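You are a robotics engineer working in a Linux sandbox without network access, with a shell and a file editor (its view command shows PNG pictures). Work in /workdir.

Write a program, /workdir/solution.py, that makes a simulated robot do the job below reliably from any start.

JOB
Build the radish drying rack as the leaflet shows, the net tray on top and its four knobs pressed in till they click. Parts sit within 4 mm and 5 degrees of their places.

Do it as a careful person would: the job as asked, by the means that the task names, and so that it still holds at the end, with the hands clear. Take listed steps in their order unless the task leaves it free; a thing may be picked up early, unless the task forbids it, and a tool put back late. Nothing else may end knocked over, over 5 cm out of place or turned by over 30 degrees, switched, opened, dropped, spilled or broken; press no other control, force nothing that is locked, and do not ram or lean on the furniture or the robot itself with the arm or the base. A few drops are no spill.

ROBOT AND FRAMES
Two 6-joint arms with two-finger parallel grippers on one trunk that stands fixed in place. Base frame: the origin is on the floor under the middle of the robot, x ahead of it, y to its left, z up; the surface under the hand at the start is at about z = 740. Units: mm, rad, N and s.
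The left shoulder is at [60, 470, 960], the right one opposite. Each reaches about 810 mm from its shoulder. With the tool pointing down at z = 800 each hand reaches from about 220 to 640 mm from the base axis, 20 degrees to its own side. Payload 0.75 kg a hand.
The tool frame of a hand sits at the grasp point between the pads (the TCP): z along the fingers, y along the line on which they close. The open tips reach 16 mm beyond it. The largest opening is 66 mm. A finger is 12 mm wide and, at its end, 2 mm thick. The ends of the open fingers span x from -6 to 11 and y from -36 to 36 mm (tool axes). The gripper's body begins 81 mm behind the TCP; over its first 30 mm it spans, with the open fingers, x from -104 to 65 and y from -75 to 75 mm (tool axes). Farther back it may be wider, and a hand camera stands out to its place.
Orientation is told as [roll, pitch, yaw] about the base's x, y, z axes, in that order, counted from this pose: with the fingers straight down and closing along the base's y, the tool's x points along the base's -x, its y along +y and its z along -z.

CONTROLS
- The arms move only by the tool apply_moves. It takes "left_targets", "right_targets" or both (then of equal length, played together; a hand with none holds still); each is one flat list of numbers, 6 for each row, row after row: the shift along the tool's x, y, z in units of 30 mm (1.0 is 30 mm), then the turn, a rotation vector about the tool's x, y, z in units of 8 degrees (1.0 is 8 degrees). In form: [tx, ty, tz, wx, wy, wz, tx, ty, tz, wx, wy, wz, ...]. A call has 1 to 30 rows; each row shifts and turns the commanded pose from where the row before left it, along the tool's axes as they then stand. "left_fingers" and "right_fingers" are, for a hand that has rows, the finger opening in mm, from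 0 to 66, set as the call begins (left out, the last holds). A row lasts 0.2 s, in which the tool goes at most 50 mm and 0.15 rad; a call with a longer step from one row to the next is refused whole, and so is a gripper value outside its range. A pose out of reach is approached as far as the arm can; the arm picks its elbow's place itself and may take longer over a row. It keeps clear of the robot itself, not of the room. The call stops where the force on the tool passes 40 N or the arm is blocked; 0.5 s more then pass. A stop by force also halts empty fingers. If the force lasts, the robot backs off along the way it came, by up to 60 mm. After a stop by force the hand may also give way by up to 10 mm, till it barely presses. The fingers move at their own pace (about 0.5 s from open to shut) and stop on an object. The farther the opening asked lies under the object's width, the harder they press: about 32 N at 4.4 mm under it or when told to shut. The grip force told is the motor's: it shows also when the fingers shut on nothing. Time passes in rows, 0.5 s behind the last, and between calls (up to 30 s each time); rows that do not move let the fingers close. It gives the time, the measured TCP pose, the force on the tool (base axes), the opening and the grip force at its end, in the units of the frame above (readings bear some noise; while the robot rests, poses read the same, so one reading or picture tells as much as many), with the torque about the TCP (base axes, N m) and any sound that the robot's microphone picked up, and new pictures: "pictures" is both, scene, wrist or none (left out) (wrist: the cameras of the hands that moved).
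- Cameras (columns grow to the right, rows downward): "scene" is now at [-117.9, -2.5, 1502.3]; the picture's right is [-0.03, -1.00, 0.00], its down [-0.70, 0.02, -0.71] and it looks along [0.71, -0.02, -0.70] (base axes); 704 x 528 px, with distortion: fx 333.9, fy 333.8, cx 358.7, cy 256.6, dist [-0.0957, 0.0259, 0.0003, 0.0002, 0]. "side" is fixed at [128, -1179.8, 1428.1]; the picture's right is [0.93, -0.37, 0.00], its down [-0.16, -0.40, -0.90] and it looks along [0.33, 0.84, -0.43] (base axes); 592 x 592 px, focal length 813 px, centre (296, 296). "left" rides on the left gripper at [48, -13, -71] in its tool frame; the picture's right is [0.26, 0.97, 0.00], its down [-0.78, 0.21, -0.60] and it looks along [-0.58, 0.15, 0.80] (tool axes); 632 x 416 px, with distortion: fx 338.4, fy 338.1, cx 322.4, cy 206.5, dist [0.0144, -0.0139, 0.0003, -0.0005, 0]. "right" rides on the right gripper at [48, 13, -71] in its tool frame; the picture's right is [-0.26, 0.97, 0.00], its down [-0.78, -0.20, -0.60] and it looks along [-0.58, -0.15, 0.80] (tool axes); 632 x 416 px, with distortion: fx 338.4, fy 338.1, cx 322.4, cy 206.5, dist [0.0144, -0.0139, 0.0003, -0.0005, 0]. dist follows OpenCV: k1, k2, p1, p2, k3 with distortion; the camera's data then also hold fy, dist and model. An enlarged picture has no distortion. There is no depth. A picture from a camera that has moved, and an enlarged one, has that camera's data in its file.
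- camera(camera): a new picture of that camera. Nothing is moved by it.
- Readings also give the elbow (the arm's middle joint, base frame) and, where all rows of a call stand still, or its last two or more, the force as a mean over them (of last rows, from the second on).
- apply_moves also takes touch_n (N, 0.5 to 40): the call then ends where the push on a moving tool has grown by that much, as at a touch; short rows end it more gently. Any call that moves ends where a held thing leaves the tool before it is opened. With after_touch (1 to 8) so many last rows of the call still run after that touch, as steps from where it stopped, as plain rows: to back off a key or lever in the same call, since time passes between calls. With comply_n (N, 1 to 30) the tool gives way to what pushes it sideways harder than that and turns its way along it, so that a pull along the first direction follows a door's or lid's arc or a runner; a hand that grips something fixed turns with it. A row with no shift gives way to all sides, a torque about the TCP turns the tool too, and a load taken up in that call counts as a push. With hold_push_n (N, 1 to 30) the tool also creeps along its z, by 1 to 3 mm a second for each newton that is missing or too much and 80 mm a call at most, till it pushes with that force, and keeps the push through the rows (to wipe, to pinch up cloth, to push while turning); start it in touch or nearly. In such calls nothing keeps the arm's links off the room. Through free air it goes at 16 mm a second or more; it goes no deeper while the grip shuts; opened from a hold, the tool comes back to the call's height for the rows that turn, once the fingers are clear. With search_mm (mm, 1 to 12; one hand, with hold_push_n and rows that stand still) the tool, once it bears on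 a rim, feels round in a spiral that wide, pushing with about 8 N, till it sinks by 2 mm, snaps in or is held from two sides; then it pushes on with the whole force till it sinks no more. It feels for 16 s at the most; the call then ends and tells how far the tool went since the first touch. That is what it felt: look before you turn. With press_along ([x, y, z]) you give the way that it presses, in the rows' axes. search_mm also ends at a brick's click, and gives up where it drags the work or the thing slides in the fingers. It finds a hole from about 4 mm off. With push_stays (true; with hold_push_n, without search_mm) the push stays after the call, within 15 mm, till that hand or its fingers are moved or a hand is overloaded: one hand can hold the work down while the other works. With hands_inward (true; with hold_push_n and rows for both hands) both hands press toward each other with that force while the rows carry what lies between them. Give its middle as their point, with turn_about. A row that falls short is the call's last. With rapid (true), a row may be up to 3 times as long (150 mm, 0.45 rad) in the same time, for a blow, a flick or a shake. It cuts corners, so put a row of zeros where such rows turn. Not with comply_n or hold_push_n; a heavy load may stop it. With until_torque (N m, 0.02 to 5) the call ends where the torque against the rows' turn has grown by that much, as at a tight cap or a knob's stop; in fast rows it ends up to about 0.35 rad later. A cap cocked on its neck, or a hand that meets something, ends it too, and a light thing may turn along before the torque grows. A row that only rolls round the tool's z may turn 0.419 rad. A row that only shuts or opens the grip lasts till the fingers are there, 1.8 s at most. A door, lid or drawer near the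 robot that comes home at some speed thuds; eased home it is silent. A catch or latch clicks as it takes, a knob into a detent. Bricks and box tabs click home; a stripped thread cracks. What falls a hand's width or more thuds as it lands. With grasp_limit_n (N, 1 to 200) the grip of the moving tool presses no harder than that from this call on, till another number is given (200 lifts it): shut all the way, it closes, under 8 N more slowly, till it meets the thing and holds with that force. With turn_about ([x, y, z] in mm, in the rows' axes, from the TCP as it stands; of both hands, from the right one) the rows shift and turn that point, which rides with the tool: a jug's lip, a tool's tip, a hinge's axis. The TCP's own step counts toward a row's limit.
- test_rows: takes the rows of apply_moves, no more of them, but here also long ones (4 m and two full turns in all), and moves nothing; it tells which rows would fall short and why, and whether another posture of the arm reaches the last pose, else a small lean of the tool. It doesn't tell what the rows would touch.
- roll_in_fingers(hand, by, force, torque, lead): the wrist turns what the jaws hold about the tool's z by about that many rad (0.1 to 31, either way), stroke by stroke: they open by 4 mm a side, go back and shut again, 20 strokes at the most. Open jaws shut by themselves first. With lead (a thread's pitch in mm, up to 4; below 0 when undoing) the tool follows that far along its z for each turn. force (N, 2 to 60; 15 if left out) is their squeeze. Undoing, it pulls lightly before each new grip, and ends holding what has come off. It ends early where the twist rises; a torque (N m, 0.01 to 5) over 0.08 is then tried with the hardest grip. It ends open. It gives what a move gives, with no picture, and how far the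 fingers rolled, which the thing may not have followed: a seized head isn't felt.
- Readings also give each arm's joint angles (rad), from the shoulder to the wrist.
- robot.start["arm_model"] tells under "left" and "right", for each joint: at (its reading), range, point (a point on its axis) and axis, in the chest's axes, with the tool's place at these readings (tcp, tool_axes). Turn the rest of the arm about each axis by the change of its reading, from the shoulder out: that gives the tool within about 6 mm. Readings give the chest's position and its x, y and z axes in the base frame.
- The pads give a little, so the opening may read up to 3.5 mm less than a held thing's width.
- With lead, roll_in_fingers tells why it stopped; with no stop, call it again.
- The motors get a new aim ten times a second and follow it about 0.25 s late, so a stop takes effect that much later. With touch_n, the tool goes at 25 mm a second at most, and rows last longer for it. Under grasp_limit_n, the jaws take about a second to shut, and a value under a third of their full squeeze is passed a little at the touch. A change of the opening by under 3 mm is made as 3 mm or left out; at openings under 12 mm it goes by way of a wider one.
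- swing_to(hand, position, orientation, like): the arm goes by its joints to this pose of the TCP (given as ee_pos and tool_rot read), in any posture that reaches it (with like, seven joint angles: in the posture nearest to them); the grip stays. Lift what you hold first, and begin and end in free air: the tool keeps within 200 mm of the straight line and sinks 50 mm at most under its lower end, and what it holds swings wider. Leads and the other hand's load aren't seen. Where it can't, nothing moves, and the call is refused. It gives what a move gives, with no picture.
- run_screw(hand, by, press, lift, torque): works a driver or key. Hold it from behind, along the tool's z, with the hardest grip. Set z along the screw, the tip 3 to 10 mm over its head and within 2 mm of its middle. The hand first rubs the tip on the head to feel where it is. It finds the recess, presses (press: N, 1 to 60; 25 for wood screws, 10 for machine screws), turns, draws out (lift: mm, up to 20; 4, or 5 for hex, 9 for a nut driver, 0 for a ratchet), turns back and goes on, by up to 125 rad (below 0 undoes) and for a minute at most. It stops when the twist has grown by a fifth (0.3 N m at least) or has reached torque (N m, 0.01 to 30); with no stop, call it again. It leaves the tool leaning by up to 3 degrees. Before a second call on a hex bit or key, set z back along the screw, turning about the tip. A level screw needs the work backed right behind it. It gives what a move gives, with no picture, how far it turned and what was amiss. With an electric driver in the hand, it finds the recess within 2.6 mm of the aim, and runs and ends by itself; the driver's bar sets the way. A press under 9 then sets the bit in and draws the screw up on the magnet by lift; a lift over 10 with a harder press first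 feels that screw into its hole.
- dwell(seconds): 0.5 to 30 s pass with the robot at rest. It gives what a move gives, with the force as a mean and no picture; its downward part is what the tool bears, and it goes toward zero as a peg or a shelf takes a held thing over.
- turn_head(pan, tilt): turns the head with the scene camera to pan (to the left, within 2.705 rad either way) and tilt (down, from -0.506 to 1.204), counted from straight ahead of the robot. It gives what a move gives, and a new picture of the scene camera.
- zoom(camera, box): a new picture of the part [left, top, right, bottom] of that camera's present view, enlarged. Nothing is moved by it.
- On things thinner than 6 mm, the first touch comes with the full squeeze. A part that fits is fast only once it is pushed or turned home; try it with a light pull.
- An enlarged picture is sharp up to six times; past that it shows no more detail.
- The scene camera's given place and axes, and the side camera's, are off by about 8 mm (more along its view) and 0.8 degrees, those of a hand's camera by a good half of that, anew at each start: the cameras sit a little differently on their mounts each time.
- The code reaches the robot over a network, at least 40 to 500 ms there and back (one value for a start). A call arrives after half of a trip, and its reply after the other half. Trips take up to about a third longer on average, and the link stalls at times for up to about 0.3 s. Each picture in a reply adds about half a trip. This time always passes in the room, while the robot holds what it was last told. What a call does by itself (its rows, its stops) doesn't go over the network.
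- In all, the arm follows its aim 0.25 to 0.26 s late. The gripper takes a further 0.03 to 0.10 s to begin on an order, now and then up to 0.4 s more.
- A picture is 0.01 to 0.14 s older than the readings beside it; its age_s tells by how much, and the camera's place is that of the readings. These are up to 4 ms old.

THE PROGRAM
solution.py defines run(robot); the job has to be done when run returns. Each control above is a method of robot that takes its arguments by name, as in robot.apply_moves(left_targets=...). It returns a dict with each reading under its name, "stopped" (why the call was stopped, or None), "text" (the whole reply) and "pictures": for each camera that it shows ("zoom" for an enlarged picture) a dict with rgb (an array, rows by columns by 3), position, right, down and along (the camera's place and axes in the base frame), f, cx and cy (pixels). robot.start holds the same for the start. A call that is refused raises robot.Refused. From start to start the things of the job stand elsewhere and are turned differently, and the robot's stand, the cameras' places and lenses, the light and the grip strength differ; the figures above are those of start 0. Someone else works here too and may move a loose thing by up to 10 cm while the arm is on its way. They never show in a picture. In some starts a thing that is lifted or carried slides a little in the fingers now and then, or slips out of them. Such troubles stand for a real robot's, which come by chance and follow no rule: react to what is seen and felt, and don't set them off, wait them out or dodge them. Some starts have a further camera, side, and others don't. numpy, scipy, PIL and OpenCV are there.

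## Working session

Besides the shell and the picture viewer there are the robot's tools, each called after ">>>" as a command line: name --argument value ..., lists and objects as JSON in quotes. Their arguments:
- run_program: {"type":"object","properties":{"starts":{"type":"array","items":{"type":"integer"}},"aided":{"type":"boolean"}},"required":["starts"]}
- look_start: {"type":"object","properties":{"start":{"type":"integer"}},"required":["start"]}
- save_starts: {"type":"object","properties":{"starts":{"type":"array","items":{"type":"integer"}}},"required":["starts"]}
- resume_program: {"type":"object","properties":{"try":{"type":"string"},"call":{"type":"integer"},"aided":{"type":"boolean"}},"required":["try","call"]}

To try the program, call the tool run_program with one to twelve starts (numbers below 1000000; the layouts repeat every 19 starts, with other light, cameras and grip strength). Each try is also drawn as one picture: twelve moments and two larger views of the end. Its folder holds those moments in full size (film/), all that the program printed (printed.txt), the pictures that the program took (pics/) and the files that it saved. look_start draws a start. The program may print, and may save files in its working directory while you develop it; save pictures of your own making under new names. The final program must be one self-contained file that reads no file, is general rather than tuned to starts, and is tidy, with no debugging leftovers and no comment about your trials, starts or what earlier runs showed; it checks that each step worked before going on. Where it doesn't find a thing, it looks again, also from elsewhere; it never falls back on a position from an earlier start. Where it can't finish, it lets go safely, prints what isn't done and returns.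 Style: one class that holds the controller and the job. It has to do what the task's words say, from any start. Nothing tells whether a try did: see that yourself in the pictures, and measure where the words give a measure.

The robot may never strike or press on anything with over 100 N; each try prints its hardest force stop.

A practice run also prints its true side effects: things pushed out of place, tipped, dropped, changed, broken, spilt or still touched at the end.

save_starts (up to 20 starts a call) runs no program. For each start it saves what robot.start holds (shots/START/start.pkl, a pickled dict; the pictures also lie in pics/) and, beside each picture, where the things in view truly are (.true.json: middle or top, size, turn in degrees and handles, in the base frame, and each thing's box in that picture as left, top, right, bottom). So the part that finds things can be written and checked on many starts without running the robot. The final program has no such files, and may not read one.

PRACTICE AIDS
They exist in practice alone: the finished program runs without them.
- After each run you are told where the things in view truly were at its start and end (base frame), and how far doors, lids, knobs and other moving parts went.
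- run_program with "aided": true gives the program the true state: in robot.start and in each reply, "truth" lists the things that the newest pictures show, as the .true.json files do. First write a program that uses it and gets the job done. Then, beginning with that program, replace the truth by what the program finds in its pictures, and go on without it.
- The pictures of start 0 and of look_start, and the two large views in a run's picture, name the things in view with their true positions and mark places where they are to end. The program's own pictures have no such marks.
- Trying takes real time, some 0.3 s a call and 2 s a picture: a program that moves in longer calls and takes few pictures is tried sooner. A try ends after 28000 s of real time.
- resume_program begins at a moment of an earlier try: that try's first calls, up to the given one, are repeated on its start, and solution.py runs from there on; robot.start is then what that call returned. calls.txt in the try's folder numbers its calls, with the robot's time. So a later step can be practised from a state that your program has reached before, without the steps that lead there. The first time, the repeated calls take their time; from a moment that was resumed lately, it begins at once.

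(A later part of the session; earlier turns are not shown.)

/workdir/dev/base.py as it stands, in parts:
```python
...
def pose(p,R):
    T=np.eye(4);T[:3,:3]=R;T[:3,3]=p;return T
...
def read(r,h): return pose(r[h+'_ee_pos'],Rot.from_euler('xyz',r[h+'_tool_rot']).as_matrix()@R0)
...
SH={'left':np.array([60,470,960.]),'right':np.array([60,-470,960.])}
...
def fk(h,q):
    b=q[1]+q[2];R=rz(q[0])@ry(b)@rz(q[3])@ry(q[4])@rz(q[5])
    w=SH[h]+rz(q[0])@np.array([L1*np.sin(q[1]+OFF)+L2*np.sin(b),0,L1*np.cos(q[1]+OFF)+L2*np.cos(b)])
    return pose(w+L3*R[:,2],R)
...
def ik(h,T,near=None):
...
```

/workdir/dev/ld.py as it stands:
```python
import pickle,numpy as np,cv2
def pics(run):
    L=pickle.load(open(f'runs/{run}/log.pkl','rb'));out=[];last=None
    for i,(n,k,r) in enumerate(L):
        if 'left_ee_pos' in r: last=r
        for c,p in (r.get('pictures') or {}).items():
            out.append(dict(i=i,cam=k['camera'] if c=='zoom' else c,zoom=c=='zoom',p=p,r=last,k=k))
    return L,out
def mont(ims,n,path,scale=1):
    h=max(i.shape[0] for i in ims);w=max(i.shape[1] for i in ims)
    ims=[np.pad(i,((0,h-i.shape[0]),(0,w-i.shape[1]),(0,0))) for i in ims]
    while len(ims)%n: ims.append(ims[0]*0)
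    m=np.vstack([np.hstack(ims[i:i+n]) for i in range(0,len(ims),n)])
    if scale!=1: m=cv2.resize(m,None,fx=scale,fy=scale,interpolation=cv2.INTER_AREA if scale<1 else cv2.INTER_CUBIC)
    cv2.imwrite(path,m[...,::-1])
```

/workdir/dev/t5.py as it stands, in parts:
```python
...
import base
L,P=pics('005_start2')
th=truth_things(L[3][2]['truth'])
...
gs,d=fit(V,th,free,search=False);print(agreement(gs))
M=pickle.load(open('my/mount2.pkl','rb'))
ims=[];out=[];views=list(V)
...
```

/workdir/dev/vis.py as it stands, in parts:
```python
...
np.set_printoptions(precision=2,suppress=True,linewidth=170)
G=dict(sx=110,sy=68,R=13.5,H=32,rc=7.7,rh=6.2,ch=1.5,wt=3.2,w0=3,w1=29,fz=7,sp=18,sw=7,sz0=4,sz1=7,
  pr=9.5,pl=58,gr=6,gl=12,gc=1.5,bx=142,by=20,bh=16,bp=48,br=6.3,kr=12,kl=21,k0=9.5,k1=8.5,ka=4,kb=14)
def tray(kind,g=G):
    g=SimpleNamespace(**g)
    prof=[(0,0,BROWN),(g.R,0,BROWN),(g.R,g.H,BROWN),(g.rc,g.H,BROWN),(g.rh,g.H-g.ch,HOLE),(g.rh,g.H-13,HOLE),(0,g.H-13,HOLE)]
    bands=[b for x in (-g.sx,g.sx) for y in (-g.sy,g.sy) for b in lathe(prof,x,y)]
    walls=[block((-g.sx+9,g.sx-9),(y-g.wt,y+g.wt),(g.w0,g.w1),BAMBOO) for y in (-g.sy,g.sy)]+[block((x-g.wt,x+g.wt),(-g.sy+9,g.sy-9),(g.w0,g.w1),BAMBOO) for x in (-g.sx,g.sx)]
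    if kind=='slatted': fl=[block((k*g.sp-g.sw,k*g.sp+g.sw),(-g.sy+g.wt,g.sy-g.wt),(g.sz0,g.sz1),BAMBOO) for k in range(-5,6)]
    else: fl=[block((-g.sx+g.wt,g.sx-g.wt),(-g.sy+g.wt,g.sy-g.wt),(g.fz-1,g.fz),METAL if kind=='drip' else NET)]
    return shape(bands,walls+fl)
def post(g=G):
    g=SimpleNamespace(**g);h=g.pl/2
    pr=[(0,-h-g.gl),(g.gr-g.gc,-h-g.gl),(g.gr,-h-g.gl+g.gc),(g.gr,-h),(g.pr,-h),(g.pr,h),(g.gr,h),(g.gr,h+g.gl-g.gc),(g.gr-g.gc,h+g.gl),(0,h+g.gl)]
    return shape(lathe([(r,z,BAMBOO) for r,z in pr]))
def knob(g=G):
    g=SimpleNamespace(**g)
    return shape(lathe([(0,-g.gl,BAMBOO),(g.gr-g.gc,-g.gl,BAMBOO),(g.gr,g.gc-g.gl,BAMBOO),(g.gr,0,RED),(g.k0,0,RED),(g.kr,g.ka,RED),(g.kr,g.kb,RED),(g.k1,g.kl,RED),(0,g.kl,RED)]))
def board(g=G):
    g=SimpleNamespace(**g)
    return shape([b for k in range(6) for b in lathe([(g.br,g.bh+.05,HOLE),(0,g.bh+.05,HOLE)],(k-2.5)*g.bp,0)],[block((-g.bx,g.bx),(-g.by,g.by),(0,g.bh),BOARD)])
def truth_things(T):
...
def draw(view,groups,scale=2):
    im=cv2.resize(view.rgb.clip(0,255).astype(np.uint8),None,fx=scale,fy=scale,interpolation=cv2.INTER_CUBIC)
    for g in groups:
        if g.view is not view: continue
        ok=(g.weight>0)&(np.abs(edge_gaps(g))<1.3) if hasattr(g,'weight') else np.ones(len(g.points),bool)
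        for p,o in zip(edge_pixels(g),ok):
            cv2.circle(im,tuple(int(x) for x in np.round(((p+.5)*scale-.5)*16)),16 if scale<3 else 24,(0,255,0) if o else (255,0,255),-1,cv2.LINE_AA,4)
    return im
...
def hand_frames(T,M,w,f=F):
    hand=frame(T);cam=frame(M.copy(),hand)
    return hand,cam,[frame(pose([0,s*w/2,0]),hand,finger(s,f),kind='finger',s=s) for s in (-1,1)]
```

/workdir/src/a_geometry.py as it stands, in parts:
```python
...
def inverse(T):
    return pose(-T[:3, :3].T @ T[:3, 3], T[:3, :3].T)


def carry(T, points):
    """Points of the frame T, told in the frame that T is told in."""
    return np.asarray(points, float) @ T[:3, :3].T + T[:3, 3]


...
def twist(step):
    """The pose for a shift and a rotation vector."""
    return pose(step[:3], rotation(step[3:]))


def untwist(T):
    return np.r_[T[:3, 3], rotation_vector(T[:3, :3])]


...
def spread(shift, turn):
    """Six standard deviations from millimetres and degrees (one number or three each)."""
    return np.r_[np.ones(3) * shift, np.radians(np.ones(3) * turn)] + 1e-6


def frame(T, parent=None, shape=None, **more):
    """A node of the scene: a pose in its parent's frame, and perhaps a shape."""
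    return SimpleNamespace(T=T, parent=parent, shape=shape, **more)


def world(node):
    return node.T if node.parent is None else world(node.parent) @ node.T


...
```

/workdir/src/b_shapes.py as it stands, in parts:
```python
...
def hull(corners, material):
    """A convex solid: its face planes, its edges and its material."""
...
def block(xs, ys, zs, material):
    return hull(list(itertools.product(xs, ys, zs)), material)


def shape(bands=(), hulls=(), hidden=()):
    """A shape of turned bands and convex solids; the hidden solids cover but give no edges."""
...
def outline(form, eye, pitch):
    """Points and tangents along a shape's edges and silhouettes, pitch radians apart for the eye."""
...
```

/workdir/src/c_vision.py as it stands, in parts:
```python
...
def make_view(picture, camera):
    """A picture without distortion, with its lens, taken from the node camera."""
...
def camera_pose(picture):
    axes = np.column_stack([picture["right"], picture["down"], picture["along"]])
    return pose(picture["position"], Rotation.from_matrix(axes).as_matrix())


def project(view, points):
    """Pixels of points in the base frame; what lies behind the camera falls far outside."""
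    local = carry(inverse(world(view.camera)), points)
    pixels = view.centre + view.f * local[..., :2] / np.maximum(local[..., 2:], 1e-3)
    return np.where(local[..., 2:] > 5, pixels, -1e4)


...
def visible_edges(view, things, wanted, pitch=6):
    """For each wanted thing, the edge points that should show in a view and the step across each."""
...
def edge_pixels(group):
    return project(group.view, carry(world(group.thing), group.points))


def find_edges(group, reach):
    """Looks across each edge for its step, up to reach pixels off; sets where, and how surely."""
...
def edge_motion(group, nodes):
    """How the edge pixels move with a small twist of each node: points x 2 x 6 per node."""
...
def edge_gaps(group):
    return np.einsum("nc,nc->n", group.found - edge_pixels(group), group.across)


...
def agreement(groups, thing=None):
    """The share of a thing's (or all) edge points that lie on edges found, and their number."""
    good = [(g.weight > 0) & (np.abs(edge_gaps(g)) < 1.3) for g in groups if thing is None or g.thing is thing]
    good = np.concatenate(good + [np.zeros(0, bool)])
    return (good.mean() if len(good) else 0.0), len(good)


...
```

View /workdir/my/a.png

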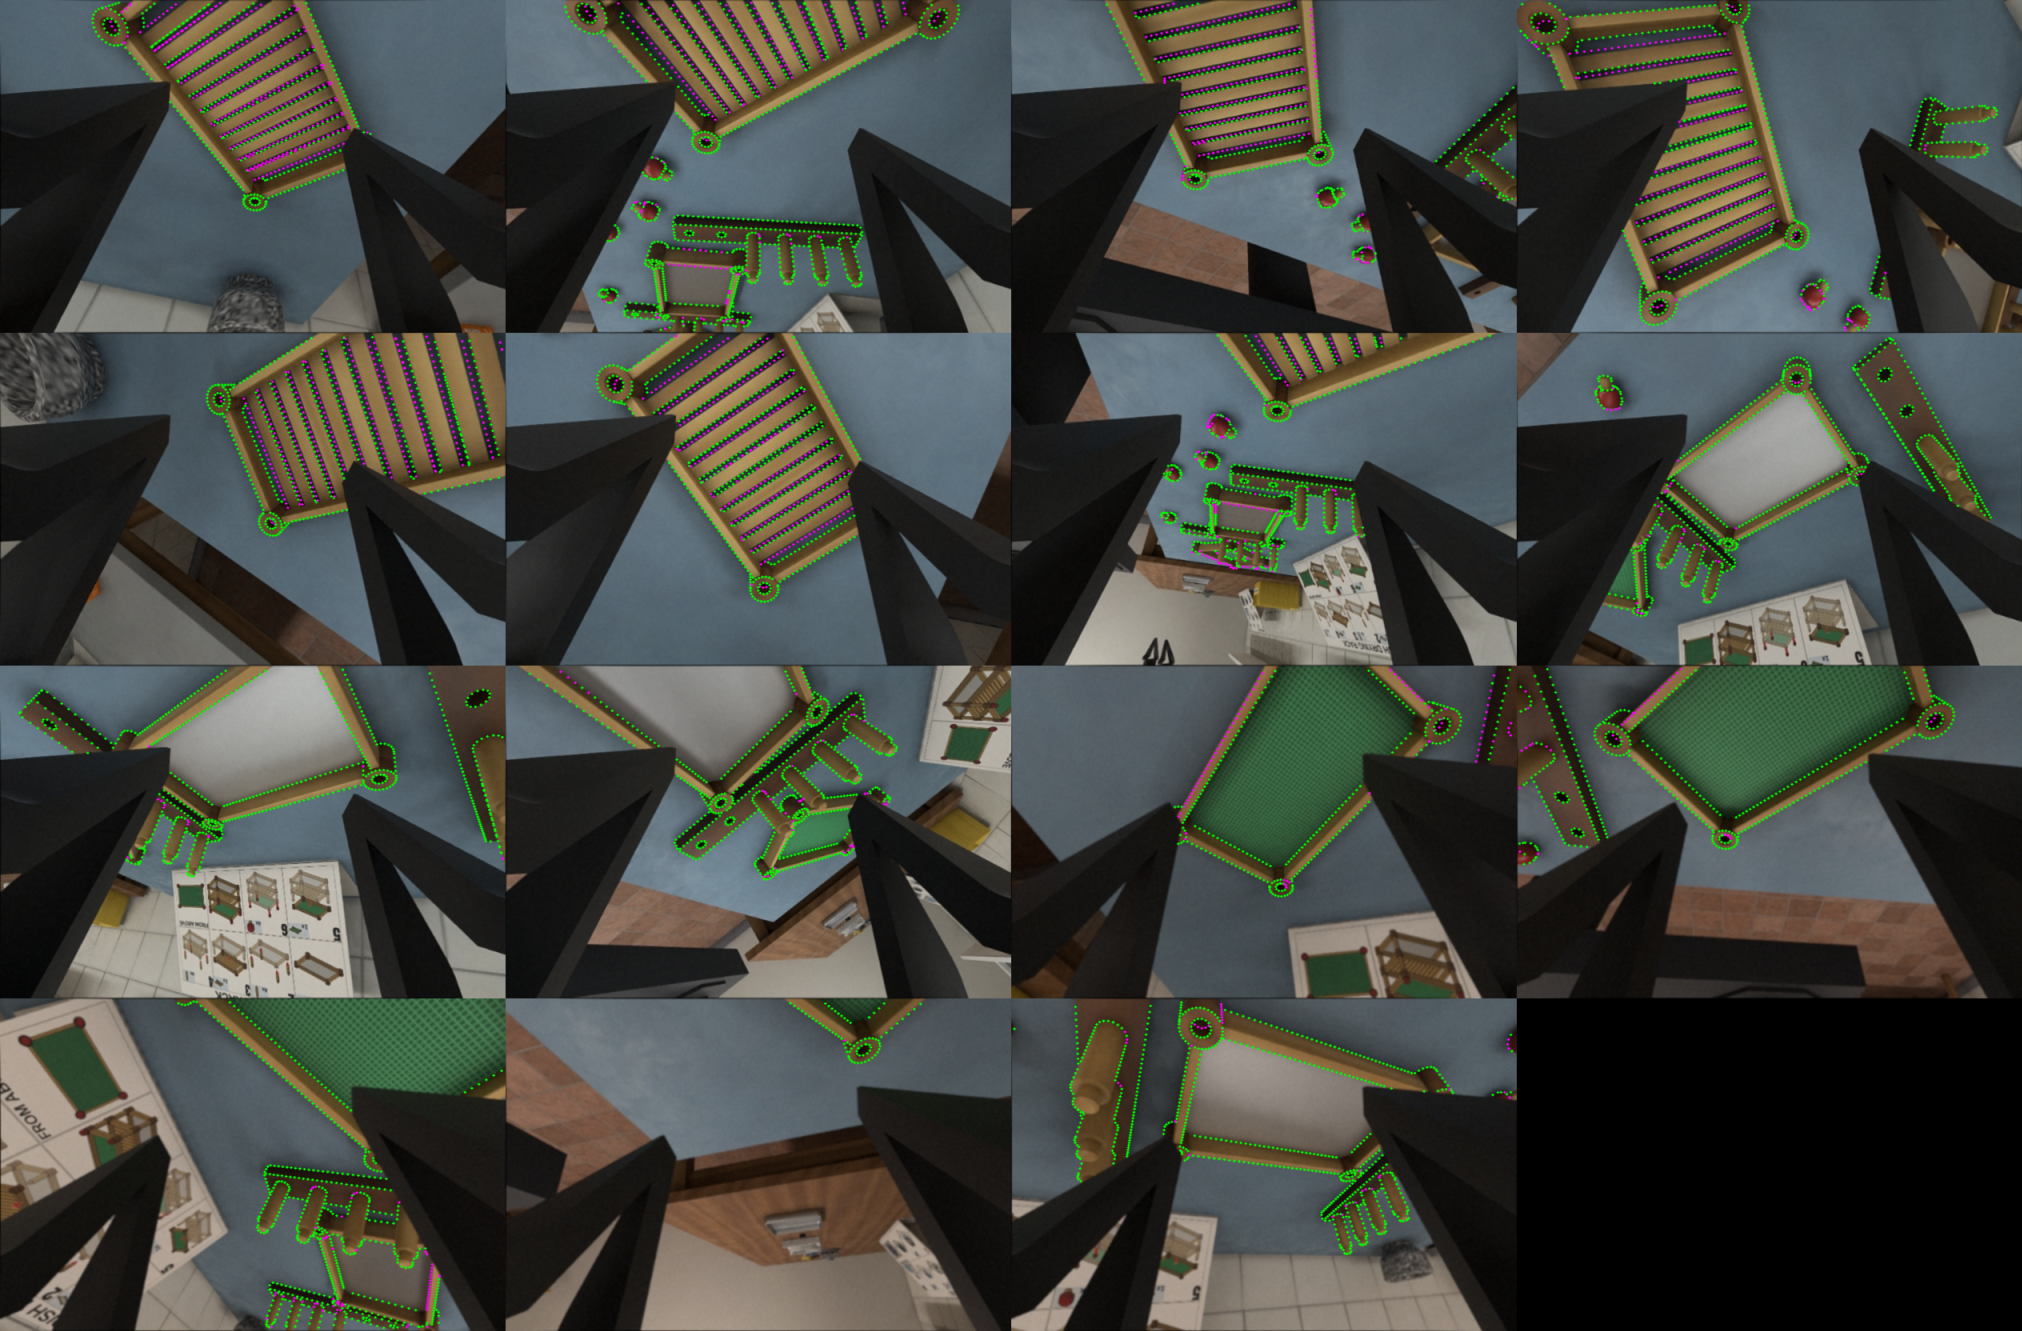

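```bash
cd /workdir; cat > dev/t6.py <<'E'
import sys; sys.path.insert(0,'dev')
from vis import *
from ld import pics,mont
import base
L,P=pics('005_start2')
th=truth_things(L[3][2]['truth'])
cam=frame(camera_pose(P[5]['p']))
V=[make_view(x['p'],cam) for x in P[5:11]]
for v in V: v.fing=[]
gs,d=fit(V,th,[(cam,spread(8,.8))])
sfree=lambda:[(cam,spread(8,.8))]+[(o,spread((.4,.4,.05),(.02,.02,.4)) if o.kind!='knob' else spread(1,3)) for o in th if o.parent is None]
fit(V,th,sfree(),search=False)
M=pickle.load(open('my/mount2.pkl','rb'));H=[]
for j in (11,13,19,24,30,32,33,34,45,47,50,53,58,64,66):
    x=P[j];h=x['cam'];hand,c,fing=hand_frames(base.read(x['r'],h),M[h],66.1)
    vs=[make_view(x['p'],c)];fit(vs,th+fing,[(hand,spread(6,2.5))],wanted=th)
    if P[j+1]['zoom']: vs.append(make_view(P[j+1]['p'],c))
    for v in vs: v.fing=fing
    H.append((hand,vs,fing))
def setg():
    S={k:tray(k) for k in('drip','slatted','net')};S.update(post=post(),knob=knob(),board=board())
    for o in th: o.shape=S[o.kind]
def cost(kinds):
    setg();r=[]
    for v in V+[v for _,vs,_ in H for v in vs]:
        for g in visible_edges(v,th+v.fing,[o for o in th if o.kind in kinds],8):
            find_edges(g,4);r.append(np.where(g.weight>0,np.sqrt(.05+np.minimum(edge_gaps(g)**2,9)),3))
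    return np.concatenate(r).mean()
T=('drip','slatted','net')
K={('slatted',):['sp','sw','sz1','sz0'],T:['R','H','rh','ch','wt','w0','w1'],('drip','net'):['fz'],('post',):['pr','gr','gl','gc','pl'],('knob',):['kr','kl','k0','k1','ka','kb'],('board',):['bx','by','br']}
for st in (.5,.25,.1):
    for hand,vs,fing in H: fit(vs,th+fing,[(hand,spread(3,1))],wanted=th,search=False)
    fit(V,th,sfree(),search=False)
    for kinds,keys in K.items():
        c=cost(kinds)
        for k in keys:
            for s in (st,-st):
                s*=(.2 if k=='sp' else 1);moved=False
                for it in range(6):
                    G[k]+=s;c2=cost(kinds)
                    if c2<c: c=c2;moved=True
                    else: G[k]-=s;break
                if moved: break
        print(kinds,round(c,3),{k:round(G[k],2) for k in keys},flush=True)
setg();ims=[]
for i in (1,3,4,8):
    hand,vs,fing=H[i];gs,d=fit(vs,th+fing,[(hand,spread(3,1))],wanted=th,search=False);ims.append(draw(vs[-1],gs,1.5))
mont(ims,2,'my/a.png')
E
time python3 dev/t6.py
```

```text
Traceback (most recent call last):
  File "/workdir/dev/t6.py", line 40, in <module>
    G[k]+=s;c2=cost(kinds)
               ~~~~^^^^^^^
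  File "/workdir/dev/t6.py", line 24, in cost
    setg();r=[]
    ~~~~^^
  File "/workdir/dev/t6.py", line 21, in setg
    S={k:tray(k) for k in('drip','slatted','net')};S.update(post=post(),knob=knob(),board=board())
         ~~~~^^^
  File "/workdir/dev/vis.py", line 16, in tray
    if kind=='slatted': fl=[block((k*g.sp-g.sw,k*g.sp+g.sw),(-g.sy+g.wt,g.sy-g.wt),(g.sz0,g.sz1),BAMBOO) for k in range(-5,6)]
                            ~~~~~^^^^^^^^^^^^^^^^^^^^^^^^^^^^^^^^^^^^^^^^^^^^^^^^^^^^^^^^^^^^^^^^^^^^^^^
  File "<string>", line 26, in block
  File "<string>", line 16, in hull
  File "scipy/spatial/_qhull.pyx", line 2492, in scipy.spatial._qhull.ConvexHull.__init__
  File "scipy/spatial/_qhull.pyx", line 356, in scipy.spatial._qhull._Qhull.__init__
scipy.spatial._qhull.QhullError: QH6154 Qhull precision error: Initial simplex is flat (facet 1 is coplanar with the interior point)

While executing:  | qhull i Qt
Options selected for Qhull 2020.2.r 2020/08/31:
  run-id 1955309498  incidence  Qtriangulate  _pre-merge  _zero-centrum
  _max-width 1.3e+02  Error-roundoff 1.3e-13  _one-merge 9.2e-13
  _near-inside 4.6e-12  Visible-distance 2.6e-13  U-max-coplanar 2.6e-13
  Width-outside 5.3e-13  _wide-facet 1.6e-12  _maxoutside 1.1e-12

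precision problems (corrected unless 'Q0' or an error)
      2 degenerate hyperplanes recomputed with gaussian elimination
      2 nearly singular or axis-parallel hyperplanes
      2 zero divisors during back substitute
      3 zero divisors during gaussian elimination

The input to qhull appears to be less than 3 dimensional, or a
computation has overflowed.

Qhull could not construct a clearly convex simplex from points:
- p1(v4):   -96   -65     4
- p2(v3):   -96    65     4
- p4(v2):   -84   -65     4
- p0(v1):   -96   -65     4

The center point is coplanar with a facet, or a vertex is coplanar
with a neighboring facet.  The maximum round off error for
computing distances is 1.3e-13.  The center point, facets and distances
to the center point are as follows:

center point    -92.5    -32.4        4

facet p2 p4 p0 distance=    0
facet p1 p4 p0 distance=  -32
facet p1 p2 p0 distance=   -3
facet p1 p2 p4 distance=    0

These points either have a maximum or minimum x-coordinate, or
they maximize the determinant for k coordinates.  Trial points
are first selected from points that maximize a coordinate.

The min and max coordinates for each dimension are:
  0:     -95.5  -2.225e-308  difference= 95.5
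  1:     -64.8      64.8  difference= 129.6
  2:         4         4  difference=    0

If the input should be full dimensional, you have several options that
may determine an initial simplex:
  - use 'QJ'  to joggle the input and make it full dimensional
  - use 'QbB' to scale the points to the unit cube
  - use 'QR0' to randomly rotate the input for different maximum points
  - use 'Qs'  to search all points for the initial simplex
  - use 'En'  to specify a maximum roundoff error less than 1.3e-13.
  - trace execution with 'T3' to see the determinant for each point.

If the input is lower dimensional:
  - use 'QJ' to joggle the input and make it full dimensional
  - use 'Qbk:0Bk:0' to delete coordinate k from the input.  You should
    pick the coordinate with the least range.  The hull will have the
    correct topology.
  - determine the flat containing the points, rotate the points
    into a coordinate plane, and delete the other coordinates.
  - add one or more points to make the input full dimensional.


real	0m19.576s
user	0m20.049s
sys	0m0.555s
```

View /workdir/my/a.png

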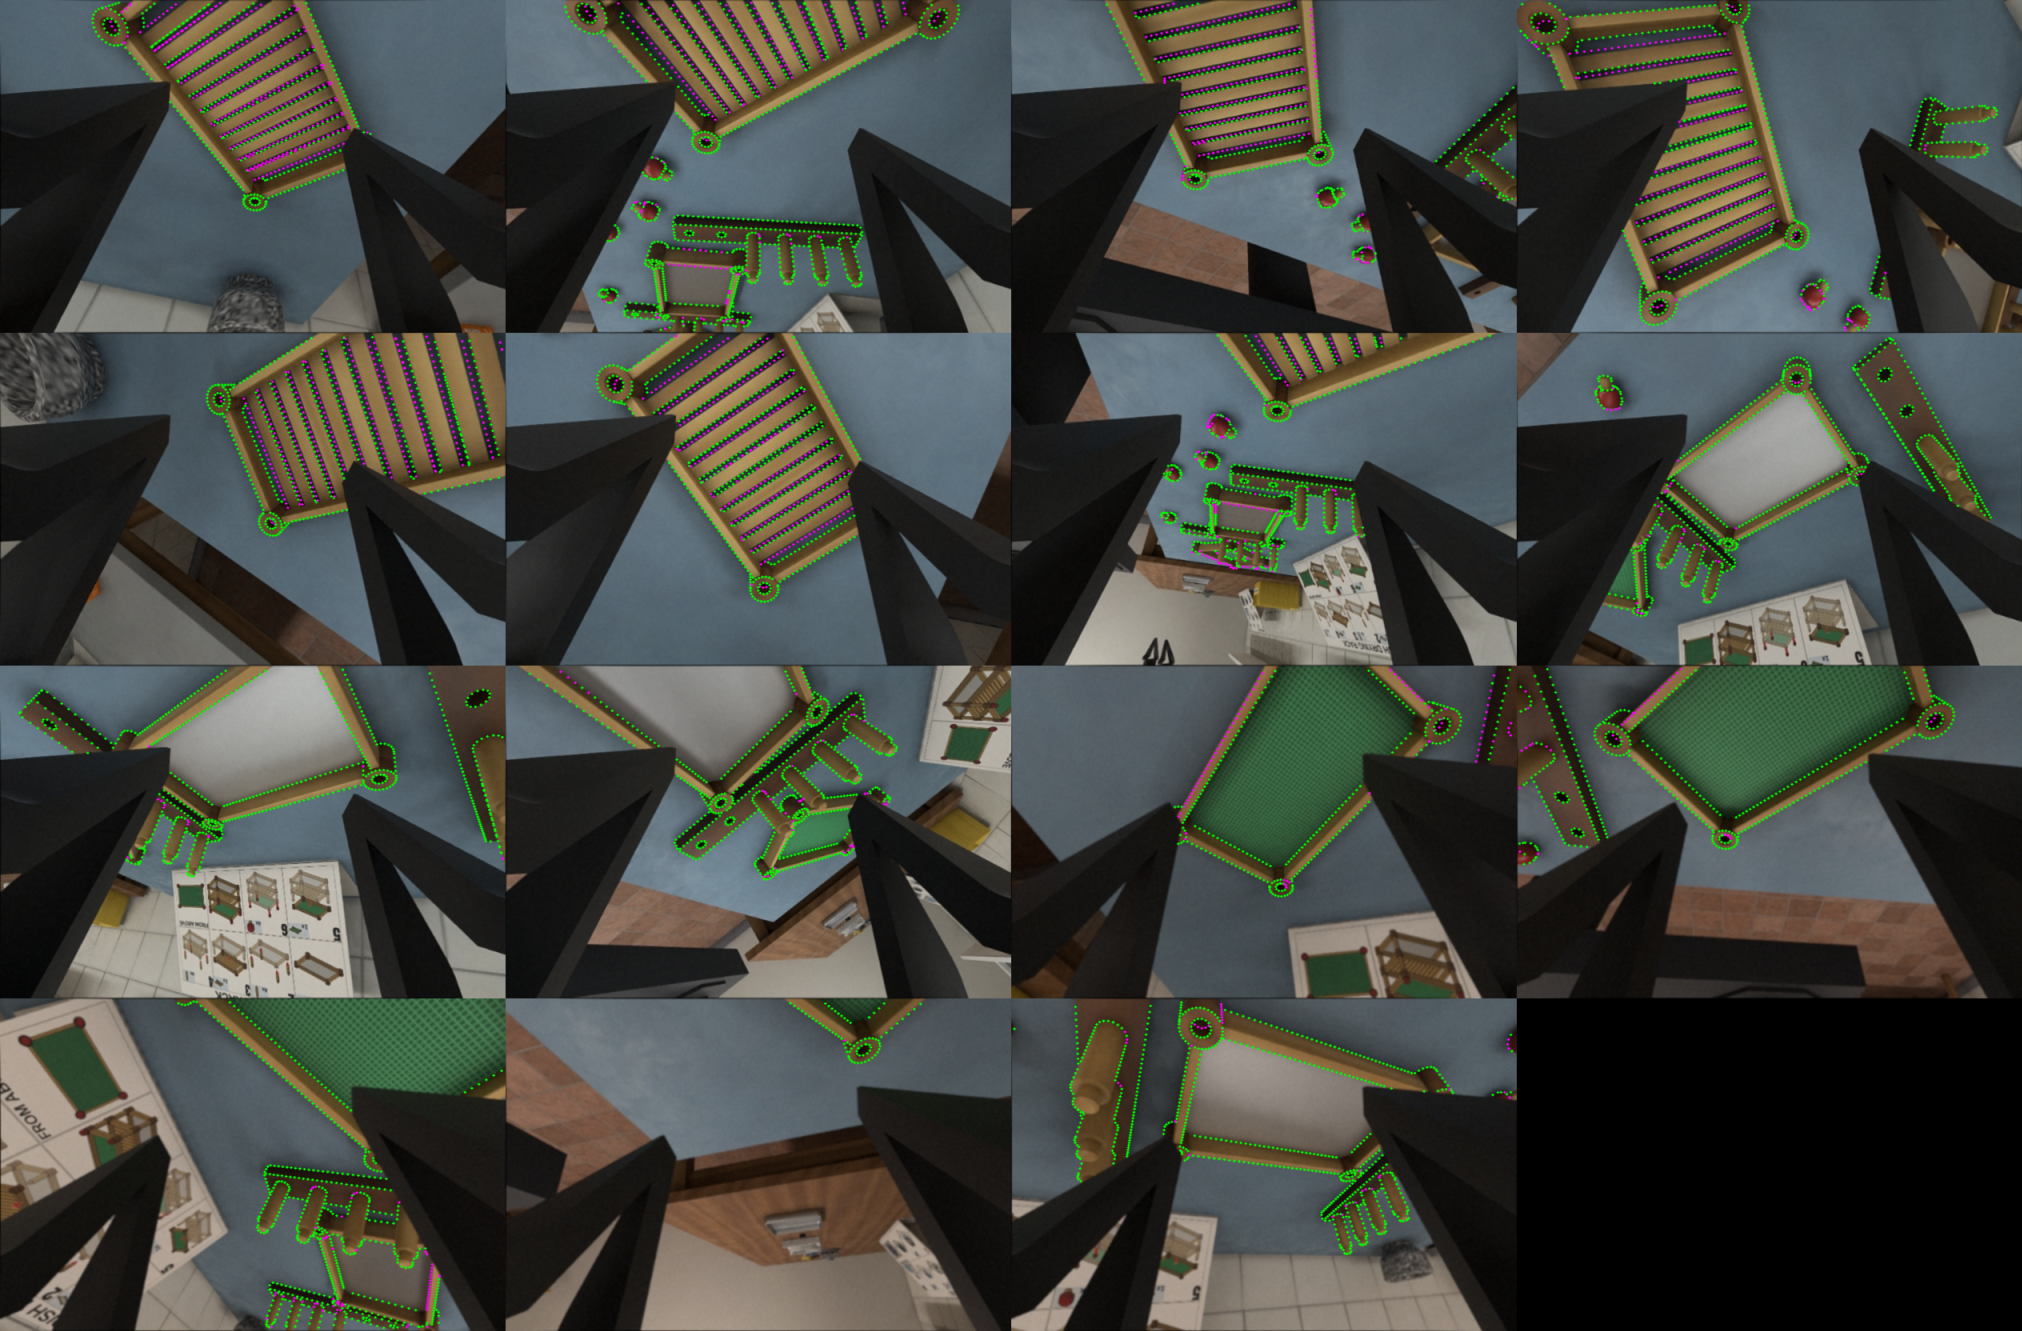

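```bash
cd /workdir; sed -i 's/(g.sz0,g.sz1),BAMBOO/(g.sz1-max(.3,g.sz0),g.sz1),BAMBOO/; s/sw=7,sz0=4,sz1=7/sw=6,sz0=3,sz1=5/' dev/vis.py; time python3 dev/t6.py 2>&1 | tail -19 | cut -c1-200
```

```text
('slatted',) 0.894 {'sp': 18.0, 'sw': 6.0, 'sz1': 4.5, 'sz0': 3.0}
('drip', 'slatted', 'net') 0.828 {'R': 13.5, 'H': 32.0, 'rh': 6.2, 'ch': 1.5, 'wt': 3.2, 'w0': 3.0, 'w1': 29.0}
('drip', 'net') 0.758 {'fz': 7.0}
('post',) 0.506 {'pr': 9.5, 'gr': 6.0, 'gl': 12.0, 'gc': 1.5, 'pl': 57.5}
('knob',) 0.761 {'kr': 11.5, 'kl': 19.5, 'k0': 11.0, 'k1': 9.0, 'ka': 5.0, 'kb': 14.5}
('board',) 0.504 {'bx': 142.0, 'by': 20.0, 'br': 6.3}
('slatted',) 0.832 {'sp': 18.0, 'sw': 6.0, 'sz1': 4.5, 'sz0': 3.0}
('drip', 'slatted', 'net') 0.759 {'R': 13.5, 'H': 32.0, 'rh': 6.2, 'ch': 1.25, 'wt': 3.45, 'w0': 3.5, 'w1': 28.5}
('drip', 'net') 0.677 {'fz': 7.25}
('post',) 0.503 {'pr': 9.5, 'gr': 6.0, 'gl': 12.25, 'gc': 1.75, 'pl': 57.5}
('knob',) 0.6 {'kr': 11.5, 'kl': 19.5, 'k0': 10.75, 'k1': 8.75, 'ka': 3.5, 'kb': 14.75}
('board',) 0.502 {'bx': 142.0, 'by': 20.0, 'br': 6.3}
('slatted',) 0.806 {'sp': 18.0, 'sw': 6.1, 'sz1': 4.5, 'sz0': 2.7}
('drip', 'slatted', 'net') 0.705 {'R': 13.4, 'H': 32.0, 'rh': 6.1, 'ch': 1.15, 'wt': 3.55, 'w0': 3.8, 'w1': 28.2}
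('drip', 'net') 0.595 {'fz': 7.35}
('post',) 0.503 {'pr': 9.5, 'gr': 6.0, 'gl': 12.45, 'gc': 1.75, 'pl': 57.6}
('knob',) 0.602 {'kr': 11.5, 'kl': 19.5, 'k0': 10.85, 'k1': 8.75, 'ka': 2.9, 'kb': 14.75}
('board',) 0.492 {'bx': 142.1, 'by': 20.0, 'br': 6.4}
real	2m6.130s
user	2m5.088s
sys	0m0.552s
```

View /workdir/my/a.png

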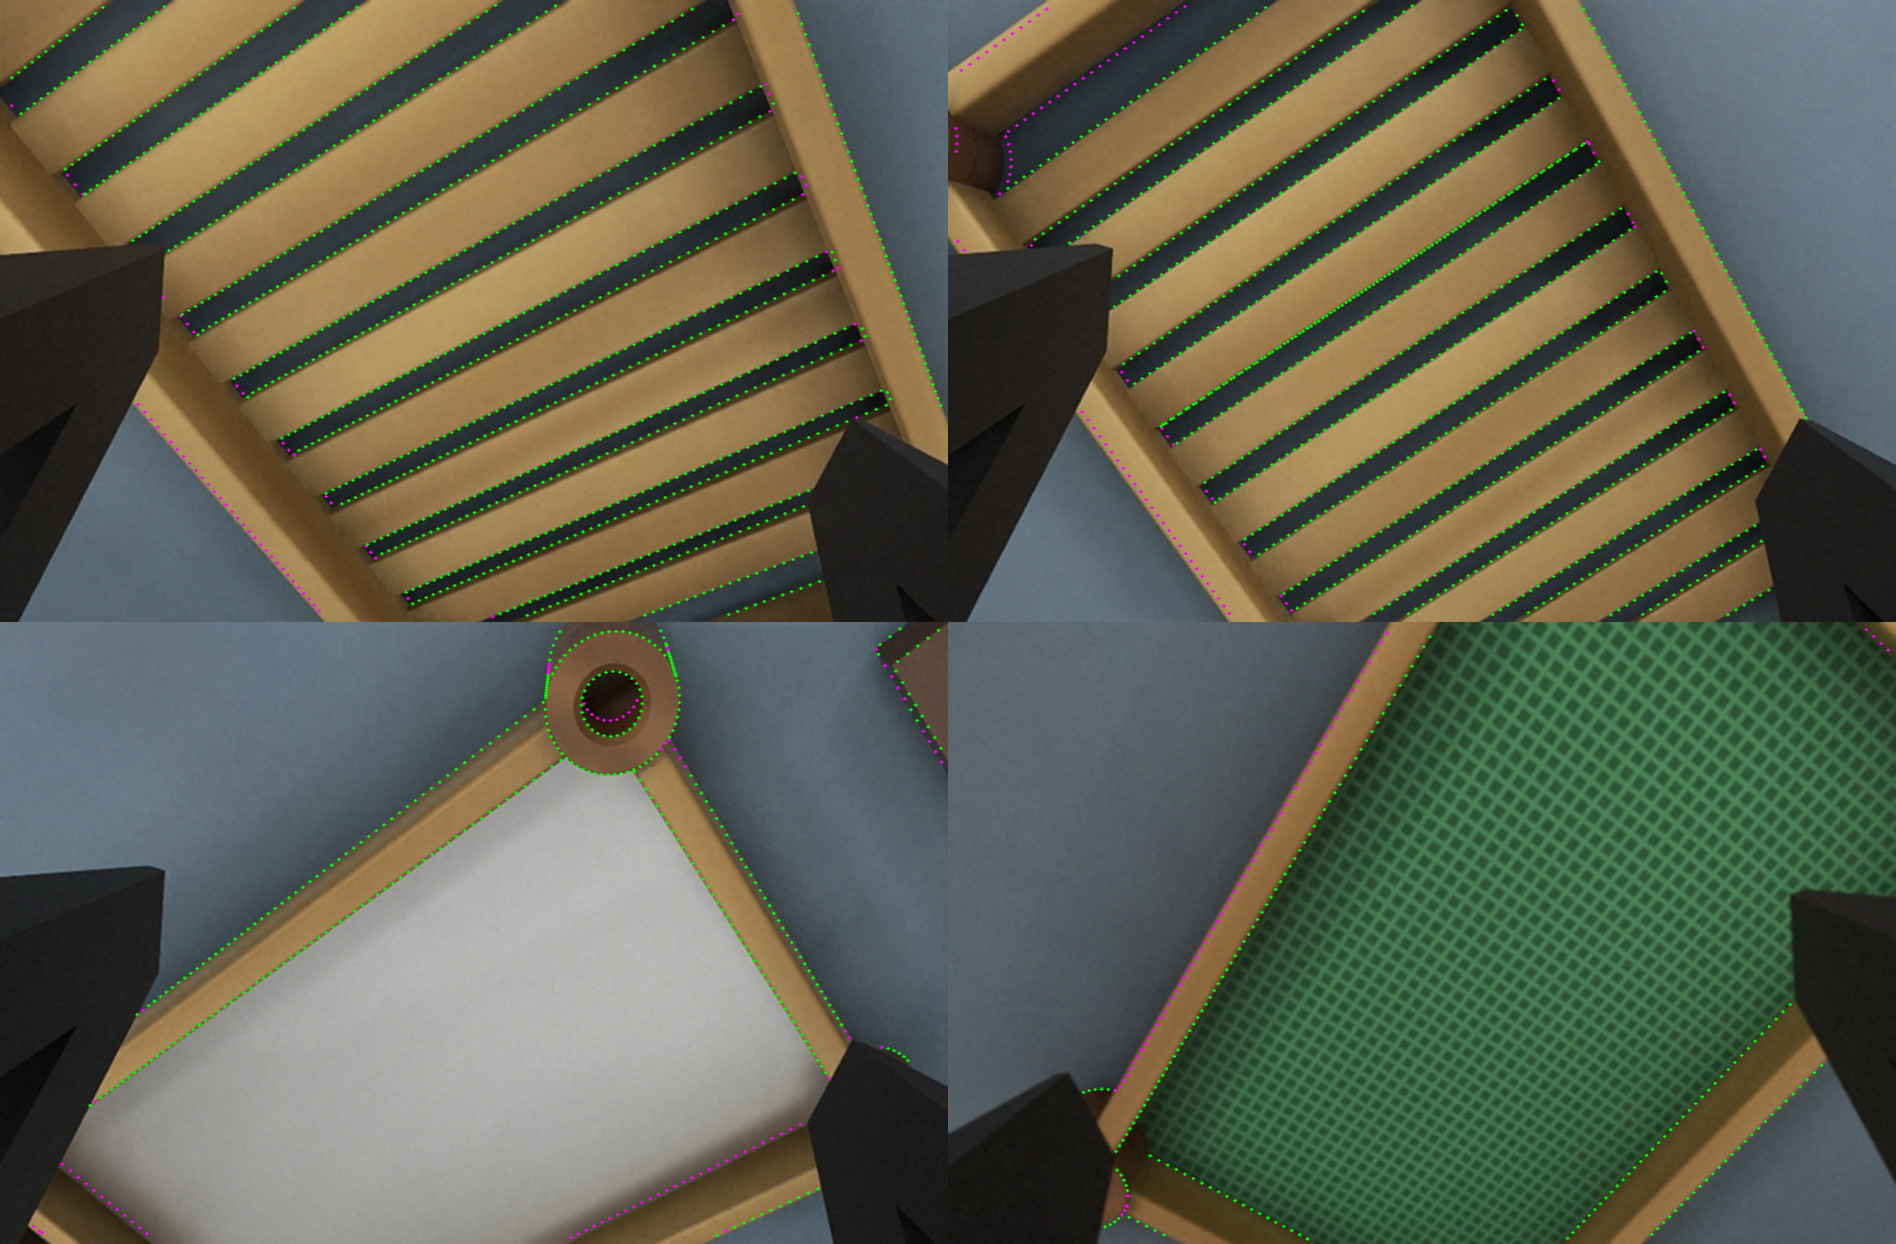

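```bash
cd /workdir; python3 - <<'E'
s=open('dev/vis.py').read()
s=s.replace("walls=[block((-g.sx+9,g.sx-9),(y-g.wt,y+g.wt),(g.w0,g.w1),BAMBOO) for y in (-g.sy,g.sy)]+[block((x-g.wt,x+g.wt),(-g.sy+9,g.sy-9),(g.w0,g.w1),BAMBOO) for x in (-g.sx,g.sx)]",
"""sec=[(s*(g.wt-a),z) for s in (-1,1) for a,z in ((g.bv,g.w0),(0,g.w0+g.bv),(0,g.w1-g.bv),(g.bv,g.w1))]
    walls=[hull([(e,y+a,z) for e in (9-g.sx,g.sx-9) for a,z in sec],BAMBOO) for y in (-g.sy,g.sy)]+[hull([(x+a,e,z) for e in (9-g.sy,g.sy-9) for a,z in sec],BAMBOO) for x in (-g.sx,g.sx)]""")
s=s.replace("wt=3.2,w0=3,w1=29,fz=7,","wt=3.8,bv=.8,w0=3.5,w1=28.5,fz=7.4,nz=7.4,").replace("(g.fz-1,g.fz),METAL","(4,g.fz if kind=='drip' else g.nz),METAL").replace("sz1=5","sz1=6.5").replace("kr=12,kl=21,k0=9.5,k1=8.5,ka=4,kb=14","kr=11.7,kl=20,k0=10.5,k1=8.7,ka=4,kb=14.5")
s+='''
def geo_opt(views,th,free,keys,setg,iters=8,reaches=None,verbose=True):
    from scipy.spatial import cKDTree
    nodes=[n for n,_ in free];sigma=np.concatenate([s for _,s in free]);pri=[n.T for n in nodes]
    for it in range(iters):
        reach=(reaches or [8,6,5,4,3,3,2,2,2,2,2,2])[it];setg()
        gs=[g for v in views for g in visible_edges(v,th+v.fing,getattr(v,'wanted',th),6)]
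        for g in gs: find_edges(g,reach)
        A=np.concatenate([np.einsum('nck,nc->nk',edge_motion(g,nodes),g.across) for g in gs])*sigma
        cols=[]
        for k in keys:
            G[k]+=.02;setg();c=[]
            for g in gs:
                T=world(g.thing);p,t=outline(g.thing.shape,carry(inverse(T),world(g.view.camera)[:3,3]),6/g.view.f)
                d,i=cKDTree(p).query(g.points);c.append(np.where(d<.15,((project(g.view,carry(T,p[i]))-edge_pixels(g))*g.across).sum(1)/.02,0))
            cols.append(np.concatenate(c));G[k]-=.02
        setg();A=np.c_[A,np.array(cols).T*.7];b=np.concatenate([edge_gaps(g) for g in gs]);w0=np.concatenate([g.weight for g in gs])
        off=np.r_[np.concatenate([untwist(inverse(p)@n.T) for n,p in zip(nodes,pri)])/sigma,np.zeros(len(keys))];x=np.zeros(A.shape[1])
        for _ in range(5):
            w=w0/(1+((b-A@x)/(.35*reach))**2)**2/2;Hh=A.T@(w[:,None]*A)+np.eye(len(x));x=np.linalg.solve(Hh,A.T@(w*b)-off)
        for k,n in enumerate(nodes): n.T=n.T@twist((x[:len(sigma)]*sigma)[6*k:6*k+6])
        for k,d in zip(keys,x[len(sigma):]): G[k]+=.7*d
        if it in (0,iters//2,iters-1): print(it,'%.3f med %.2f'%((np.abs(b)<1.3)[w0>0].mean(),np.median(np.abs(b[w0>0]))),{k:round(float(G[k]),2) for k in keys},flush=True)
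    setg()
'''
open('dev/vis.py','w').write(s)
s=open('dev/t6.py').read()
s=s[:s.index('def cost')]+'''
keys=['sp','sw','sz1','sz0','R','H','rh','ch','wt','bv','w0','w1','fz','nz','pr','gr','gl','gc','kr','kl','k0','k1','ka','kb','bx','by','br','sx','sy']
geo_opt(V+[v for _,vs,_ in H for v in vs],th,sfree()+[(h,spread(5,2)) for h,_,_ in H],keys,setg,10)
ims=[]
for hand,vs,fing in H:
    gs,d=fit(vs,th+fing,[(hand,spread(3,1))],wanted=th,search=False);print('%.2f'%agreement(gs)[0],end=' ');ims.append(draw(vs[-1],gs,1))
mont([ims[i] for i in (1,3,4,8)],2,'my/a.png')
'''
open('dev/t6.py','w').write(s)
E
time python3 dev/t6.py 2>&1 | tail -12 | cut -c1-500
```

```text
0 0.865 med 0.29 {'sp': 17.61, 'sw': 5.95, 'sz1': 7.45, 'sz0': 2.49, 'R': 13.4, 'H': 31.67, 'rh': 6.11, 'ch': 1.31, 'wt': 3.96, 'bv': 0.73, 'w0': 3.38, 'w1': 27.85, 'fz': 7.7, 'nz': 7.73, 'pr': 9.45, 'gr': 5.93, 'gl': 11.88, 'gc': 1.39, 'kr': 11.59, 'kl': 19.29, 'k0': 10.84, 'k1': 8.76, 'ka': 3.82, 'kb': 14.28, 'bx': 141.93, 'by': 19.95, 'br': 6.4, 'sx': 110.01, 'sy': 67.94}
5 0.982 med 0.17 {'sp': 17.62, 'sw': 5.92, 'sz1': 7.52, 'sz0': 2.65, 'R': 13.4, 'H': 31.64, 'rh': 6.15, 'ch': 1.23, 'wt': 3.98, 'bv': 0.02, 'w0': 4.11, 'w1': 27.03, 'fz': 7.65, 'nz': 7.73, 'pr': 9.46, 'gr': 5.91, 'gl': 11.77, 'gc': 1.19, 'kr': 11.63, 'kl': 19.13, 'k0': 10.89, 'k1': 9.04, 'ka': 3.67, 'kb': 14.13, 'bx': 141.92, 'by': 19.97, 'br': 6.42, 'sx': 110.02, 'sy': 67.96}
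9 0.987 med 0.17 {'sp': 17.63, 'sw': 5.9, 'sz1': 7.55, 'sz0': 2.73, 'R': 13.41, 'H': 31.68, 'rh': 6.15, 'ch': 1.21, 'wt': 3.97, 'bv': 0.02, 'w0': 4.15, 'w1': 27.1, 'fz': 7.7, 'nz': 7.78, 'pr': 9.47, 'gr': 5.9, 'gl': 11.73, 'gc': 1.11, 'kr': 11.65, 'kl': 19.14, 'k0': 10.9, 'k1': 9.06, 'ka': 3.57, 'kb': 14.15, 'bx': 141.95, 'by': 19.97, 'br': 6.43, 'sx': 110.04, 'sy': 67.97}
0.98 0.97 0.98 0.97 0.88 0.97 0.96 0.95 0.99 0.99 0.91 0.97 0.86 0.93 0.95 
real	2m8.024s
user	2m10.003s
sys	0m1.083s
```

```bash
cd /workdir; python3 - <<'E'
import re
s=open('dev/vis.py').read()
a=s.index('G=dict(');b=s.index('def tray')
s=s[:a]+"""G=dict(sx=110,sy=68,R=13.42,H=31.8,rc=7.7,rh=6.15,ch=1.3,wt=4,w0=4.1,w1=27.1,fz=7.7,nz=7.7,sp=17.63,sw=5.9,sz0=2.75,sz1=7.6,
  pr=9.47,pl=58,gr=5.9,gl=11.8,gc=1.2,bx=142,by=20,bh=16,bp=48,br=6.43,kr=11.65,kl=19.15,k0=10.9,k1=9.05,ka=3.6,kb=14.15)
"""+s[b:]
a=s.index('sec=[');b=s.index("    if kind=='slatted'")
s=s[:a]+"walls=[block((-g.sx+9,g.sx-9),(y-g.wt,y+g.wt),(g.w0,g.w1),BAMBOO) for y in (-g.sy,g.sy)]+[block((x-g.wt,x+g.wt),(-g.sy+9,g.sy-9),(g.w0,g.w1),BAMBOO) for x in (-g.sx,g.sx)]\n"+s[b:]
open('dev/vis.py','w').write(s)
E
python3 dev/t5.py | awk '{printf "%s ",$3}'; cat > dev/t7.py <<'E'
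import sys; sys.path.insert(0,'dev')
from vis import *
import base
from scipy.optimize import least_squares
D=pickle.load(open('my/err2.pkl','rb'))
for h in ('left','right'):
    d=[x for x in D if x[0]==h and x[5][0,:3].max()<1.5]
    def model(x,Tr,q,use):
        q0=base.ik(h,Tr,q);dq=x[:6].copy()
        if 'gain' in use: dq+=x[18:24]*(q0-[0,.3,1.6,0,1,0])
        if 'sag' in use:
            b=q0[1]+q0[2];w=Tr[:3,2];r=np.array([np.cos(q0[0]),np.sin(q0[0]),0])
            t5=w@r;t3=np.sin(b)+.3*t5;t2=np.sin(q0[1]+.2)+.6*t3
            dq+=np.array([0,x[24]*t2,x[25]*t3,0,x[26]*t5,0])
        T=base.fk(h,q0+dq)
        if 'tool' in use: T=T@twist(x[6:12])
        if 'base' in use: B=pose(base.SH[h]);T=B@twist(x[12:18])@inverse(B)@T
        return T
    sig=np.r_[np.ones(6)*.05,spread(10,3),spread(15,2),np.ones(6)*.02,np.ones(3)*.02]
    for use in ([],['tool'],['base'],['tool','base'],['tool','base','sag'],['tool','base','gain'],['tool','base','gain','sag']):
        def res(x): return np.concatenate([untwist(inverse(model(x*sig,Tr,q,use))@Tt)/spread(1,.3) for _,Tr,Tt,q,_,_ in d]+[x])
        s=least_squares(res,np.zeros(27));r=s.fun[:-27].reshape(-1,6)*[1,1,1,.3,.3,.3];x=s.x*sig
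        print(h,use,'rms',np.sqrt((r**2).mean(0)),'max',np.abs(r).max(0).round(1))
        if len(use) in (2,4): print('   dq',np.degrees(x[:6]),'tool',x[6:9],np.degrees(x[9:12]),'base',x[12:15],np.degrees(x[15:18]),'gain%',x[18:24]*100,'sag',np.degrees(x[24:]))
E
python3 dev/t7.py
```

```text
 0.98 0.98 0.93 0.98 0.95 0.97 0.98 0.91 0.99 0.70 0.98 0.91 0.90 0.95 0.96 0.88 0.97 0.96 0.96 0.95 0.53 0.98 0.99 0.96 0.89 0.96 0.96 0.96 0.98 0.89 0.97 0.80 0.87 1.00 0.95 0.96 0.92 0.94 0.97 0.98 0.97 0.96 0.97 0.96 left [] rms [1.9  2.06 0.81 0.12 0.17 0.09] max [3.6 3.9 2.1 0.2 0.4 0.3]
left ['tool'] rms [1.82 2.03 0.88 0.13 0.16 0.08] max [3.4 3.8 1.9 0.2 0.4 0.2]
left ['base'] rms [0.46 0.24 0.28 0.05 0.1  0.05] max [0.9 0.4 0.6 0.1 0.2 0.1]
left ['tool', 'base'] rms [0.25 0.18 0.24 0.05 0.1  0.05] max [0.8 0.3 0.5 0.1 0.2 0.1]
   dq [ 0.73 -0.16  0.13 -3.32 -2.23 -0.92] tool [-0.4  -0.04  1.57] [ 0.   -0.   -1.01] base [-6.94  2.1   0.21] [-0.18  0.06  0.36] gain% [0. 0. 0. 0. 0. 0.] sag [0. 0. 0.]
left ['tool', 'base', 'sag'] rms [0.24 0.18 0.24 0.05 0.1  0.05] max [0.7 0.3 0.6 0.1 0.3 0.1]
left ['tool', 'base', 'gain'] rms [0.23 0.17 0.25 0.05 0.1  0.05] max [0.7 0.3 0.6 0.1 0.2 0.1]
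left ['tool', 'base', 'gain', 'sag'] rms [0.24 0.17 0.23 0.05 0.08 0.05] max [0.7 0.3 0.5 0.1 0.2 0.1]
   dq [ 0.72 -0.17  0.04 -3.33 -2.1  -0.93] tool [-0.42 -0.03  1.08] [ 0.01 -0.02 -1.02] base [-7.16  2.17 -0.54] [-0.16  0.07  0.35] gain% [-0.07 -0.1  -0.1  -0.05 -0.41 -0.  ] sag [ 0.02 -0.   -0.41]
right [] rms [1.71 2.4  2.01 0.29 0.19 0.11] max [3.4 5.2 4.4 0.6 0.4 0.4]
right ['tool'] rms [1.65 2.38 1.93 0.29 0.19 0.12] max [3.6 4.8 4.5 0.6 0.4 0.4]
right ['base'] rms [0.45 0.24 0.34 0.08 0.08 0.06] max [1.2 0.5 0.9 0.2 0.2 0.2]
right ['tool', 'base'] rms [0.33 0.21 0.35 0.07 0.07 0.05] max [1.  0.5 1.1 0.2 0.2 0.1]
   dq [ 0.28  0.04 -0.87 -0.75  4.36  2.53] tool [-0.38  0.08  1.49] [-0.01 -0.04  2.77] base [11.1  -1.7  -1.03] [0.13 0.39 0.14] gain% [0. 0. 0. 0. 0. 0.] sag [0. 0. 0.]
right ['tool', 'base', 'sag'] rms [0.3  0.23 0.34 0.07 0.07 0.05] max [0.9 0.5 1.1 0.2 0.2 0.1]
right ['tool', 'base', 'gain'] rms [0.28 0.23 0.34 0.07 0.07 0.05] max [0.7 0.5 1.1 0.2 0.2 0.1]
right ['tool', 'base', 'gain', 'sag'] rms [0.27 0.23 0.34 0.07 0.07 0.05] max [0.7 0.5 1.1 0.2 0.2 0.1]
   dq [ 0.28  0.16 -0.89 -0.73  4.16  2.52] tool [-0.4   0.07  1.43] [ 0.   -0.06  2.76] base [10.93 -1.74  0.25] [0.13 0.38 0.14] gain% [-0.02 -0.5  -0.11 -0.21 -0.03 -0.02] sag [ 0.02  0.12 -0.13]
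```

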